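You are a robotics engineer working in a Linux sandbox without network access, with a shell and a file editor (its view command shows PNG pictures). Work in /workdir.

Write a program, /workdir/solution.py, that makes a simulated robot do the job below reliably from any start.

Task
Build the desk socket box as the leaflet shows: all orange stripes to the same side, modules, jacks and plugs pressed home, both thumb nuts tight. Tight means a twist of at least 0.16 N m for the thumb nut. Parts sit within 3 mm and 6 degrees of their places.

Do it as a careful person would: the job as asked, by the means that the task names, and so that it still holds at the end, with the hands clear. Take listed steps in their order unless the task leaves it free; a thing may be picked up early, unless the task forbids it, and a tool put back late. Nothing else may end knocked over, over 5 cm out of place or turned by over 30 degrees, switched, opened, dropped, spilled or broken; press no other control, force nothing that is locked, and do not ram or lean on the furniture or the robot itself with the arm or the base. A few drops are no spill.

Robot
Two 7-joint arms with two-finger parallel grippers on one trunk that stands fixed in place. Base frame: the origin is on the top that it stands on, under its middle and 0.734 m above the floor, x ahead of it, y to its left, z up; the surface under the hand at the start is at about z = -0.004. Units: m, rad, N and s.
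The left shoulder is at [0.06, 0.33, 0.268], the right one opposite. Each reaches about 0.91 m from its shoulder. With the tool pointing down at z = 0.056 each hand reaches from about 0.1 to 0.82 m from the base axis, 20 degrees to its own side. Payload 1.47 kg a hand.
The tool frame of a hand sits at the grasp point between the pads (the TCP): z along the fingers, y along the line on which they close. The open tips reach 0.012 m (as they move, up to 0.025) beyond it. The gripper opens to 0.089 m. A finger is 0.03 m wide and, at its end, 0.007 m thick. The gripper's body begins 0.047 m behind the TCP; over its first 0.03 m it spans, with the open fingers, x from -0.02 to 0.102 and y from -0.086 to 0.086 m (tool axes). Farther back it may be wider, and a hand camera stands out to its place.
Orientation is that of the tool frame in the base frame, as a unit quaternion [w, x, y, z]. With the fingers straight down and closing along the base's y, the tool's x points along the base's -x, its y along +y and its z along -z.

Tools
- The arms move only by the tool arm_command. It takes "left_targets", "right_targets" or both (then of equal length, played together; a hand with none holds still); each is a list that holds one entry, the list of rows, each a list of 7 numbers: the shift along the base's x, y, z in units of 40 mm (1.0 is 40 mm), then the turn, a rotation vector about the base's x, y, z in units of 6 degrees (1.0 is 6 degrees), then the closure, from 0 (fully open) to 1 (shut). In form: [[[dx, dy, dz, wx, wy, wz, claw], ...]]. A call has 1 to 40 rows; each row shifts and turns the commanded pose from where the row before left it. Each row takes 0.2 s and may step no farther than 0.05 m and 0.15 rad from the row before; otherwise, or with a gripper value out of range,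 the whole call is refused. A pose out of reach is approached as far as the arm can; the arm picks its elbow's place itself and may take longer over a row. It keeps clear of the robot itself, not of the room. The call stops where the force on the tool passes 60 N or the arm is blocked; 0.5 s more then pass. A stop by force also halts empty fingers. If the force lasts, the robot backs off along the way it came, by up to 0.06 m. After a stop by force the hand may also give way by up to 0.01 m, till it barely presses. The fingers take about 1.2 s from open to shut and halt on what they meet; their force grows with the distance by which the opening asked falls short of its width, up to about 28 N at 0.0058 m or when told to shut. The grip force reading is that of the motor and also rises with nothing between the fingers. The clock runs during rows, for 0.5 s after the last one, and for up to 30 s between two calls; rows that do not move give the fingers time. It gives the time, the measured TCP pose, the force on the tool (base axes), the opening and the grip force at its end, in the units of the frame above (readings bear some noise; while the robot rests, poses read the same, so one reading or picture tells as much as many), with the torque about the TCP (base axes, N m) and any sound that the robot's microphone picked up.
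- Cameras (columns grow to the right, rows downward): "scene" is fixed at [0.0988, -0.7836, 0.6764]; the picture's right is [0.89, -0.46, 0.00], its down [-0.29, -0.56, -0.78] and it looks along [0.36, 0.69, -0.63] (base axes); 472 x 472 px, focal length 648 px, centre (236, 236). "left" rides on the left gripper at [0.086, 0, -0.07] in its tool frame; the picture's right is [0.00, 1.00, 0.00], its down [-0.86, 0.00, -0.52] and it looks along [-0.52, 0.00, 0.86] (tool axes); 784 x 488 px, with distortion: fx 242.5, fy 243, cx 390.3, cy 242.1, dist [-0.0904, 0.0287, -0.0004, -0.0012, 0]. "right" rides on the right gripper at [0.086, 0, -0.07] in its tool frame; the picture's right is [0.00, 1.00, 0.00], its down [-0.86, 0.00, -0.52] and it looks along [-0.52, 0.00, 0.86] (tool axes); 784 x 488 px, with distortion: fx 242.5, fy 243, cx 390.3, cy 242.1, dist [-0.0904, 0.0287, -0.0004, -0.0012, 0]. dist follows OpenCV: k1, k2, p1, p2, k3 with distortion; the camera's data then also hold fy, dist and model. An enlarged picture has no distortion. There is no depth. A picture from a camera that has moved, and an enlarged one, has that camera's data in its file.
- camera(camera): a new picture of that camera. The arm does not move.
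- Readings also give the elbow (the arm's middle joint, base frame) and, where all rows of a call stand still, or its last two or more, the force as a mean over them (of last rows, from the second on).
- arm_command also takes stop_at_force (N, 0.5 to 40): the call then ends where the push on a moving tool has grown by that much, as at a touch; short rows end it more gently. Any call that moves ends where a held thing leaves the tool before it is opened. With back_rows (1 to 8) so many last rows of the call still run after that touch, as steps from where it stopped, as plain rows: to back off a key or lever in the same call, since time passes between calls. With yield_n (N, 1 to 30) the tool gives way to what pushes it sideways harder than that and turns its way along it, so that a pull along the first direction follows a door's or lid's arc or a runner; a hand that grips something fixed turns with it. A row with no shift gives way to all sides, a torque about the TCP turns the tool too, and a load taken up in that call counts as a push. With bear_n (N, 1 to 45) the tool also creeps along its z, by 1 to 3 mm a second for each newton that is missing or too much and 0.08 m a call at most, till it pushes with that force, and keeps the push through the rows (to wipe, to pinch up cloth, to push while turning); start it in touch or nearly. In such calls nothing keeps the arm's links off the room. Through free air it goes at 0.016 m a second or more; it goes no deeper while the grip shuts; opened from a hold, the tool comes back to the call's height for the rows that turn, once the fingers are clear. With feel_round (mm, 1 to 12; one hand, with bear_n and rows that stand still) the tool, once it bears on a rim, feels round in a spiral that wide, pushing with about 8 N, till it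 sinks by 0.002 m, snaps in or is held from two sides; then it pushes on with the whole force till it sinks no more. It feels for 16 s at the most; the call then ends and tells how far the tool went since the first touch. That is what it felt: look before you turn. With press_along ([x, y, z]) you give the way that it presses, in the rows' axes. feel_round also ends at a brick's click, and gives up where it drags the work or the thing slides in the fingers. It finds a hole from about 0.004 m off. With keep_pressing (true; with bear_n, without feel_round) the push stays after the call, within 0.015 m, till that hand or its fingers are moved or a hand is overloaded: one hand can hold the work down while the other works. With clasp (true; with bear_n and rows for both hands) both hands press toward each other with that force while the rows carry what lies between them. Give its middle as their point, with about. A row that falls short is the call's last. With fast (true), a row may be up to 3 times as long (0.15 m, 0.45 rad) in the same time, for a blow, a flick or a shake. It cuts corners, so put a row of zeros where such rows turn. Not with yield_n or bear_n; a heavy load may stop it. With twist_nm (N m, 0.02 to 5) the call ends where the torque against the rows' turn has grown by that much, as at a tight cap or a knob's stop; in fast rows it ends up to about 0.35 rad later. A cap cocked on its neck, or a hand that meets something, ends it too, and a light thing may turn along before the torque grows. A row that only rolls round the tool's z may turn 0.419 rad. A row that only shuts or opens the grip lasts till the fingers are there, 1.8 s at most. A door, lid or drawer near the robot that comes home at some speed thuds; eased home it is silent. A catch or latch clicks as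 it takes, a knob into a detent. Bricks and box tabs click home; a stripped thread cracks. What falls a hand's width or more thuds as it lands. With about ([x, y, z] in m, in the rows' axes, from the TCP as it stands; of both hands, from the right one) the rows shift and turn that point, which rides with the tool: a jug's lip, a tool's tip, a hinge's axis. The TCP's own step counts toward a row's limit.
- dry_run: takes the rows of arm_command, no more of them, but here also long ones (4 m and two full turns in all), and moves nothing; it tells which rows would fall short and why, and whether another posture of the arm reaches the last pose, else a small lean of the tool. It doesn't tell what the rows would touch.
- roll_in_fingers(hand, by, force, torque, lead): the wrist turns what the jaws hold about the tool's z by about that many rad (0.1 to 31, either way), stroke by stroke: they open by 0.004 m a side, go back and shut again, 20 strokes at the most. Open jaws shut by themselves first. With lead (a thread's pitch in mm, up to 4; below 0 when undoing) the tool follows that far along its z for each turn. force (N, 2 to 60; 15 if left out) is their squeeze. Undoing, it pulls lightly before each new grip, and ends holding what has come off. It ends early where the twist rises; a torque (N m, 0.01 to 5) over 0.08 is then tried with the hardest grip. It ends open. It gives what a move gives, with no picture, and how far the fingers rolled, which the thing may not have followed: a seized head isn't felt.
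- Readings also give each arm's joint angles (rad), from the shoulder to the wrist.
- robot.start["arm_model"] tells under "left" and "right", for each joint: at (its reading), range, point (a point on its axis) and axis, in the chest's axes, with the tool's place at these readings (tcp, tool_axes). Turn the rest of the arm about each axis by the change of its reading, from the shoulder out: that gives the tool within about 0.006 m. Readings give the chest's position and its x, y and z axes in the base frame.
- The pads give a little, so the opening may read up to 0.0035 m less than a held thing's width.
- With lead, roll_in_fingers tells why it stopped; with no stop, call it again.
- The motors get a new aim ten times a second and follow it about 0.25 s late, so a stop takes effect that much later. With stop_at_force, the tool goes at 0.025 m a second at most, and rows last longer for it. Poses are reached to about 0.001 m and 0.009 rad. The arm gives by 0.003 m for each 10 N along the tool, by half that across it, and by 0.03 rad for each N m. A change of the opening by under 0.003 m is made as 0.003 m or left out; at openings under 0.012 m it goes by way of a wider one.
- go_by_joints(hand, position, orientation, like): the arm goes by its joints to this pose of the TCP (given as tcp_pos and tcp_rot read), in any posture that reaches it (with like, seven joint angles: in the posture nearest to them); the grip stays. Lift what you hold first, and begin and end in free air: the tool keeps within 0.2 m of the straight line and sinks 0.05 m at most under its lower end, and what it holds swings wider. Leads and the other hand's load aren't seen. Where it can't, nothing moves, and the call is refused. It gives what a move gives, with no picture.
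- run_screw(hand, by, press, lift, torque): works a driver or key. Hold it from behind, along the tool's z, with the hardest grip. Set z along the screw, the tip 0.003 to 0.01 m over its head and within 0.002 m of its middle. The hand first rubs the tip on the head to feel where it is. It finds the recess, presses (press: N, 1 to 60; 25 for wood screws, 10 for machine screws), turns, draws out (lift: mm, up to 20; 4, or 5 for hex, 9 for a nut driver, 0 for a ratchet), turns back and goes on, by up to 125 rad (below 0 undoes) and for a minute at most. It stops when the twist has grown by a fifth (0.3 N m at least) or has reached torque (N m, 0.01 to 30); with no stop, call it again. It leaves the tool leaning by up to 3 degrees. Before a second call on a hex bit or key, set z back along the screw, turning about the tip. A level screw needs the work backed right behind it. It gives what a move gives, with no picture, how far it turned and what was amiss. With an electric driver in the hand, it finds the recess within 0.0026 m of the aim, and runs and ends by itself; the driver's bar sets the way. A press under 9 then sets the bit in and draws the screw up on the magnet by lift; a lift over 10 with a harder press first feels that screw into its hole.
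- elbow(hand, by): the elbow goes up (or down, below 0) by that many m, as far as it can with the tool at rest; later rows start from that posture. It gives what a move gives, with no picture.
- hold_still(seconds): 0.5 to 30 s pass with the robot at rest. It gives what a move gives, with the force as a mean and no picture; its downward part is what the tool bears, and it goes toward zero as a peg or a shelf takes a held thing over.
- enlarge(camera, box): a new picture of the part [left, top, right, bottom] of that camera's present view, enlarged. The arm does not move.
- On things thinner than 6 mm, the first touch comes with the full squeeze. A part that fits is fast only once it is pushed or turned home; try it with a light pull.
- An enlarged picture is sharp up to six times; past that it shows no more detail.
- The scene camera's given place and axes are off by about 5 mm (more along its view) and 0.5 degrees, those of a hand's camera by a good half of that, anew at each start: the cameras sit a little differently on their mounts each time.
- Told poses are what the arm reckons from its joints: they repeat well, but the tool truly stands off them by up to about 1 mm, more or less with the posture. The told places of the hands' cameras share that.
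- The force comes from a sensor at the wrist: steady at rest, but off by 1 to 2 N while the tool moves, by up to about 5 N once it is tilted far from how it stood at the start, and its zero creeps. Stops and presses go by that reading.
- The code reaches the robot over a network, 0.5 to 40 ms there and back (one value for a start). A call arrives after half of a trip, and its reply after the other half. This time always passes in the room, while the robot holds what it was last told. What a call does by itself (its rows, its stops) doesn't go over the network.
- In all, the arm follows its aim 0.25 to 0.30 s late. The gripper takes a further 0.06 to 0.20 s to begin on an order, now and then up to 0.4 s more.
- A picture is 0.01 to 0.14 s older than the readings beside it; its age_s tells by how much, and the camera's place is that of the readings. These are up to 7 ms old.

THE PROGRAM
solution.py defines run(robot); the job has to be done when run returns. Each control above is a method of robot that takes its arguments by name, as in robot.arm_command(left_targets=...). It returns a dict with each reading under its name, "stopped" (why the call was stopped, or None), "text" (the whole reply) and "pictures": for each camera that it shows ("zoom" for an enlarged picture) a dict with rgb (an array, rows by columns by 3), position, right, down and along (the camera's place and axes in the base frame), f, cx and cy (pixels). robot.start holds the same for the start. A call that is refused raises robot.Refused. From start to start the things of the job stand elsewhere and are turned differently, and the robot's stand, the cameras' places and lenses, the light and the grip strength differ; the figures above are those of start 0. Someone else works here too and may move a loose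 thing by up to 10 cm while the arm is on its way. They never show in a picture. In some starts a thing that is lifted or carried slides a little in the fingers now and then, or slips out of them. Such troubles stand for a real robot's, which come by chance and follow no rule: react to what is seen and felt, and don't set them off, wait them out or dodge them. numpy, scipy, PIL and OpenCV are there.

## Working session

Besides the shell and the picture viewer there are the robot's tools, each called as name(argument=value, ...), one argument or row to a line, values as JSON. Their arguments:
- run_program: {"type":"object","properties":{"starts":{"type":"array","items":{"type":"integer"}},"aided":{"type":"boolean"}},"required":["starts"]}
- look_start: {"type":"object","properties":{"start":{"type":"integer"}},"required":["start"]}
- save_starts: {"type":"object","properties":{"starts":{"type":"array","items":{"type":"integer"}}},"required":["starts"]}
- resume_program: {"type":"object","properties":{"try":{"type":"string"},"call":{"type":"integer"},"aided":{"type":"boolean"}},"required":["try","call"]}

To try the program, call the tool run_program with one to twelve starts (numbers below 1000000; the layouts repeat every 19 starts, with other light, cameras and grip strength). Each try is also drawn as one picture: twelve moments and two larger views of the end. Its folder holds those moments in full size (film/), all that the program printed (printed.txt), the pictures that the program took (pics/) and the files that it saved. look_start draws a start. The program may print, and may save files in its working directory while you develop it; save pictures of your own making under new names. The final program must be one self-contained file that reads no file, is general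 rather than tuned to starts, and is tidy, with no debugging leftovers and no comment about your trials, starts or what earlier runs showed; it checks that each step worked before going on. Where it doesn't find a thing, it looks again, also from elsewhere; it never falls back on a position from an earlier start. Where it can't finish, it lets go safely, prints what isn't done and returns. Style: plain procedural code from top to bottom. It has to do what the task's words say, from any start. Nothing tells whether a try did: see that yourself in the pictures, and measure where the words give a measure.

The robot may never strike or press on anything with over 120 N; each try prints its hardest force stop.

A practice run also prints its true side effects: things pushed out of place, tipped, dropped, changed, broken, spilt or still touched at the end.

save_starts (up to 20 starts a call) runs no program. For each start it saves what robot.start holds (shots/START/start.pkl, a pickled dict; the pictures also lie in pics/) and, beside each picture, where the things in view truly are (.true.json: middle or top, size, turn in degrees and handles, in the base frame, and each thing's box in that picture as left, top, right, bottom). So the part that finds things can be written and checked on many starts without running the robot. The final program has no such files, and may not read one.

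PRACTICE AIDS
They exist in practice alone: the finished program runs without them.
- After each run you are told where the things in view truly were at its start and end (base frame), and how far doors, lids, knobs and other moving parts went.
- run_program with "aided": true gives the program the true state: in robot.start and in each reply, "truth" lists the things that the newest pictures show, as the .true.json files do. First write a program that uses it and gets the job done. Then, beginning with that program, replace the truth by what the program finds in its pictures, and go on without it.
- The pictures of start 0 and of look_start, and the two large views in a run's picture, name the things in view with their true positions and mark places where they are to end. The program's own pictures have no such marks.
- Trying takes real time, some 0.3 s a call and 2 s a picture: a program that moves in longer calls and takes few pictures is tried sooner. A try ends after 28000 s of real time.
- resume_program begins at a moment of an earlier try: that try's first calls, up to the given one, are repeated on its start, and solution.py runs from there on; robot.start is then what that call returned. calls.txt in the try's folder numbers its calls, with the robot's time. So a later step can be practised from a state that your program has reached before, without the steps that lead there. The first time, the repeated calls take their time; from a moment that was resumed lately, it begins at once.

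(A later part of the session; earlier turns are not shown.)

View /workdir/runs/063_start179/film.png

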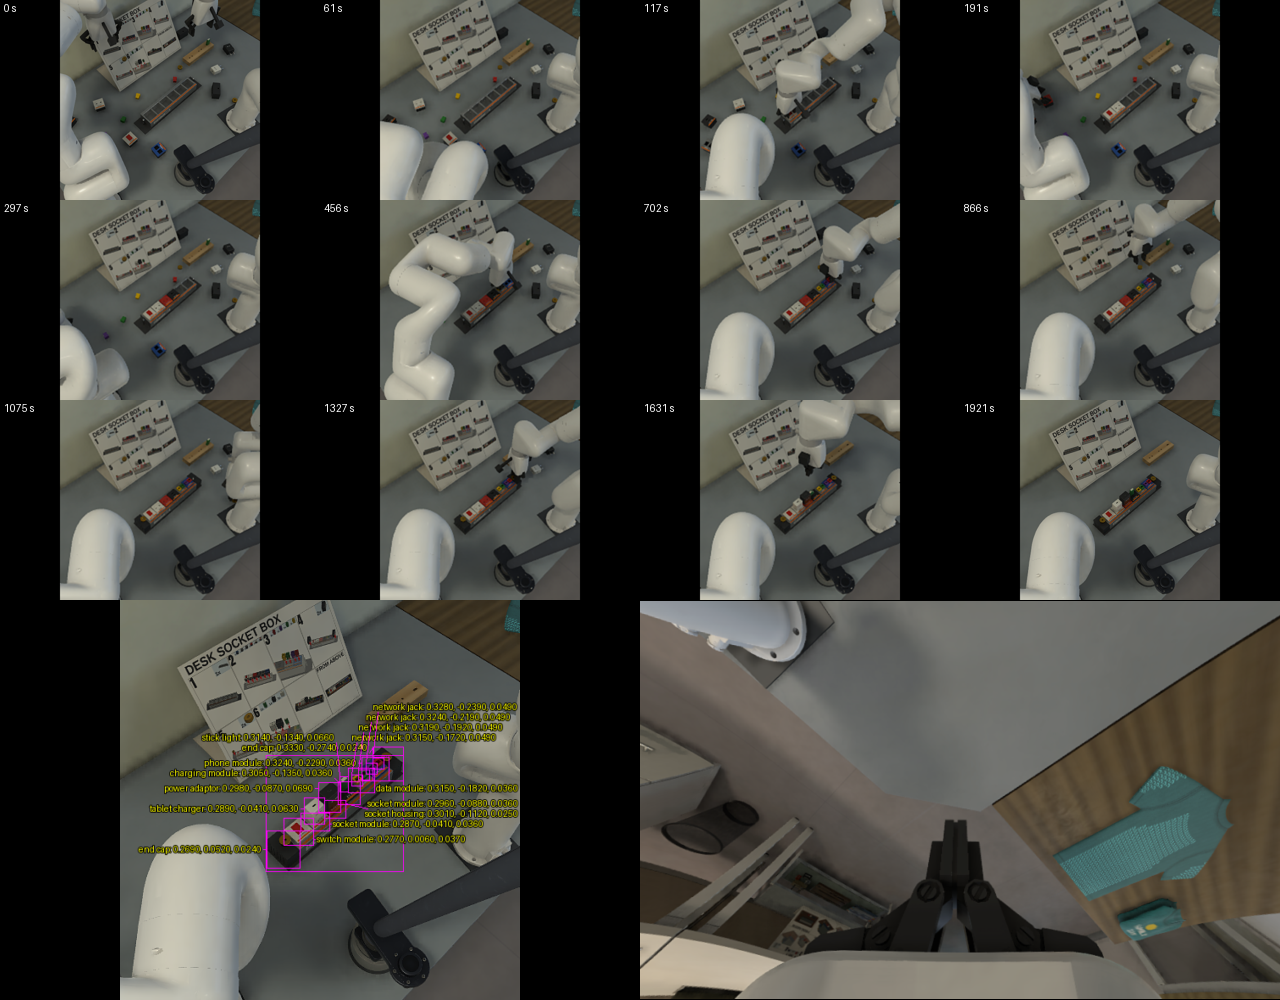

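```bash
cd /workdir && python3 - <<'EOF'
import glob,cv2,numpy as np
ims=[]
for r in sorted(glob.glob('runs/063_start*')):
    im=cv2.imread(sorted(glob.glob(r+'/film/11_*'))[0])[60:340,150:490].astype(float)
    im=(255*(im/np.percentile(im,99.5)).clip(0,1)**.7).astype(np.uint8)
    im=cv2.resize(im,None,fx=1.35,fy=1.35,interpolation=cv2.INTER_CUBIC); cv2.putText(im,r[-3:],(4,18),0,.6,(255,0,255),2); ims.append(im)
cv2.imwrite('v/b.png',np.vstack([np.hstack(ims[i:i+4]) for i in range(0,12,4)]))
EOF
awk '$2>1560' runs/063_start179/calls.txt | awk '{printf "%s:%s%s ", $1,$2,($4=="enlarge"?"E":($4=="go_by_joints"?"J":""))}'
```

```text
944:1561.7 945:1562.6 946:1563.9 947:1563.9E 948:1574.0 949:1574.0E 950:1585.6 951:1588.5 952:1589.9 953:1591.2 954:1592.8 955:1594.3 956:1595.9 957:1597.2 958:1598.8 959:1600.7 960:1602.4 961:1603.7 962:1605.0 963:1606.6 964:1607.9 965:1609.5 966:1610.8 967:1612.4 968:1614.3 969:1615.9 970:1617.3 971:1618.6 972:1619.9 973:1621.3 974:1622.8 975:1624.2 976:1625.5 977:1627.5 978:1629.2 979:1630.1 980:1631.4 981:1631.4E 982:1641.8 983:1641.8E 984:1653.5 985:1656.2 986:1657.5 987:1658.9 988:1660.2 989:1661.8 990:1663.3 991:1664.6 992:1666.2 993:1668.1 994:1669.8 995:1671.1 996:1672.4 997:1673.8 998:1675.1 999:1676.7 1000:1678.0 1001:1679.5 1002:1681.5 1003:1683.0 1004:1684.4 1005:1685.7 1006:1687.0 1007:1688.4 1008:1689.8 1009:1691.1 1010:1692.4 1011:1694.4 1012:1695.8 1013:1696.8 1014:1698.0 1015:1698.0E 1016:1708.8 1017:1708.8E 1018:1721.2J 1019:1724.7 1020:1726.0 1021:1727.4 1022:1728.7 1023:1730.1 1024:1731.4 1025:1732.7 1026:1734.1 1027:1735.6 1028:1737.0 1029:1738.7 1030:1740.1 1031:1741.0 1032:1742.5 1033:1743.7 1034:1743.7E 1035:1753.2 1036:1753.2E 1037:1763.8 1038:1763.8E 1039:1766.5J 1040:1767.2 1041:1767.2E 1042:1770.5J 1043:1772.2J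 1044:1773.8 1045:1773.8E 1046:1776.5J 1047:1777.2 1048:1777.2E 1049:1780.8J 1050:1781.6 1051:1784.7J 1052:1786.2 1053:1786.2E 1054:1789.3J 1055:1790.0 1056:1790.0E 1057:1793.0J 1058:1793.0E 1059:1795.4J 1060:1796.1 1061:1797.9J 1062:1798.7 1063:1798.7E 1064:1801.3J 1065:1802.0 1066:1802.0E 1067:1803.5 1068:1806.8J 1069:1806.8E 1070:1809.8J 1071:1809.8E 1072:1812.1J 1073:1812.8 1074:1812.8E 1075:1816.7J 1076:1817.4 1077:1819.1J 1078:1819.1E 1079:1822.2J 1080:1823.0 1081:1825.1 1082:1825.1E 1083:1826.8 1084:1828.6J 1085:1829.4 1086:1829.4E 1087:1832.6J 1088:1834.2 1089:1836.6J 1090:1836.6E 1091:1839.7J 1092:1840.8 1093:1840.8E 1094:1843.4 1095:1845.5J 1096:1847.6J 1097:1848.3 1098:1848.3E 1099:1851.8J 1100:1851.8E 1101:1855.4J 1102:1857.1J 1103:1858.6J 1104:1860.1 1105:1860.1E 1106:1863.8J 1107:1865.4 1108:1865.4E 1109:1868.0J 1110:1869.6 1111:1869.6E 1112:1871.7J 1113:1872.4 1114:1872.4E 1115:1879.4 1116:1883.7J 1117:1885.0 1118:1885.0E 1119:1885.8E 1120:1889.2 1121:1890.6 1122:1891.9 1123:1891.9E 1124:1893.8J 1125:1894.6 1126:1894.6E 1127:1894.7E 1128:1896.7 1129:1899.1 1130:1900.7 1131:1902.0 1132:1903.3 1133:1904.7 1134:1905.6 1135:1906.8 1136:1908.1 1137:1909.0 1138:1910.5J 1139:1911.8 1140:1915.2 1141:1916.1 1142:1917.7 1143:1920.5J 1144:1921.2 
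```

View /workdir/v/b.png

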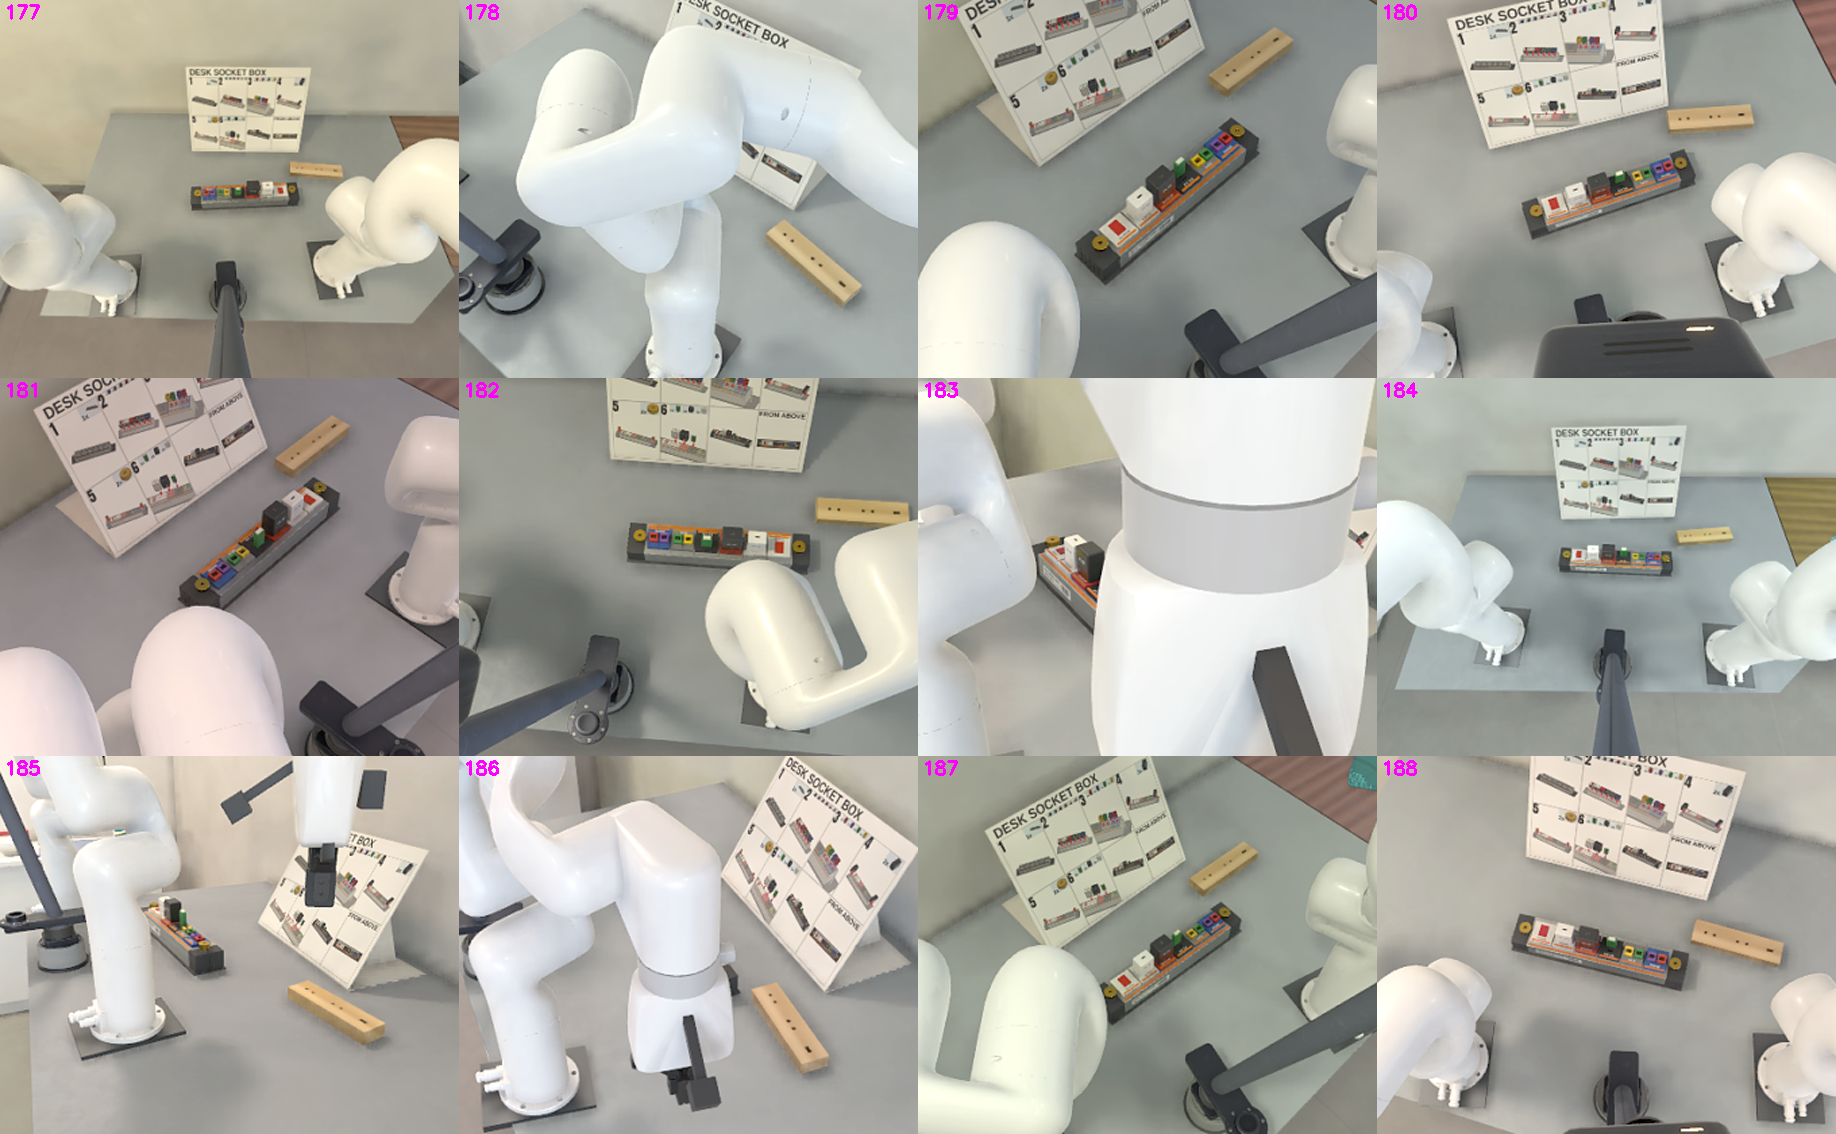

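```bash
cd /workdir && md5sum solution.py final_063.py && python3 -m py_compile solution.py && echo compiled && wc -l solution.py && grep -n -E "open\(|pickle|truth|imwrite|\.save\(|np\.load" solution.py | head
```

```text
ba91b920fc0755fdf8c4bc13dc4c0a6b  solution.py
ba91b920fc0755fdf8c4bc13dc4c0a6b  final_063.py
compiled
2448 solution.py
```

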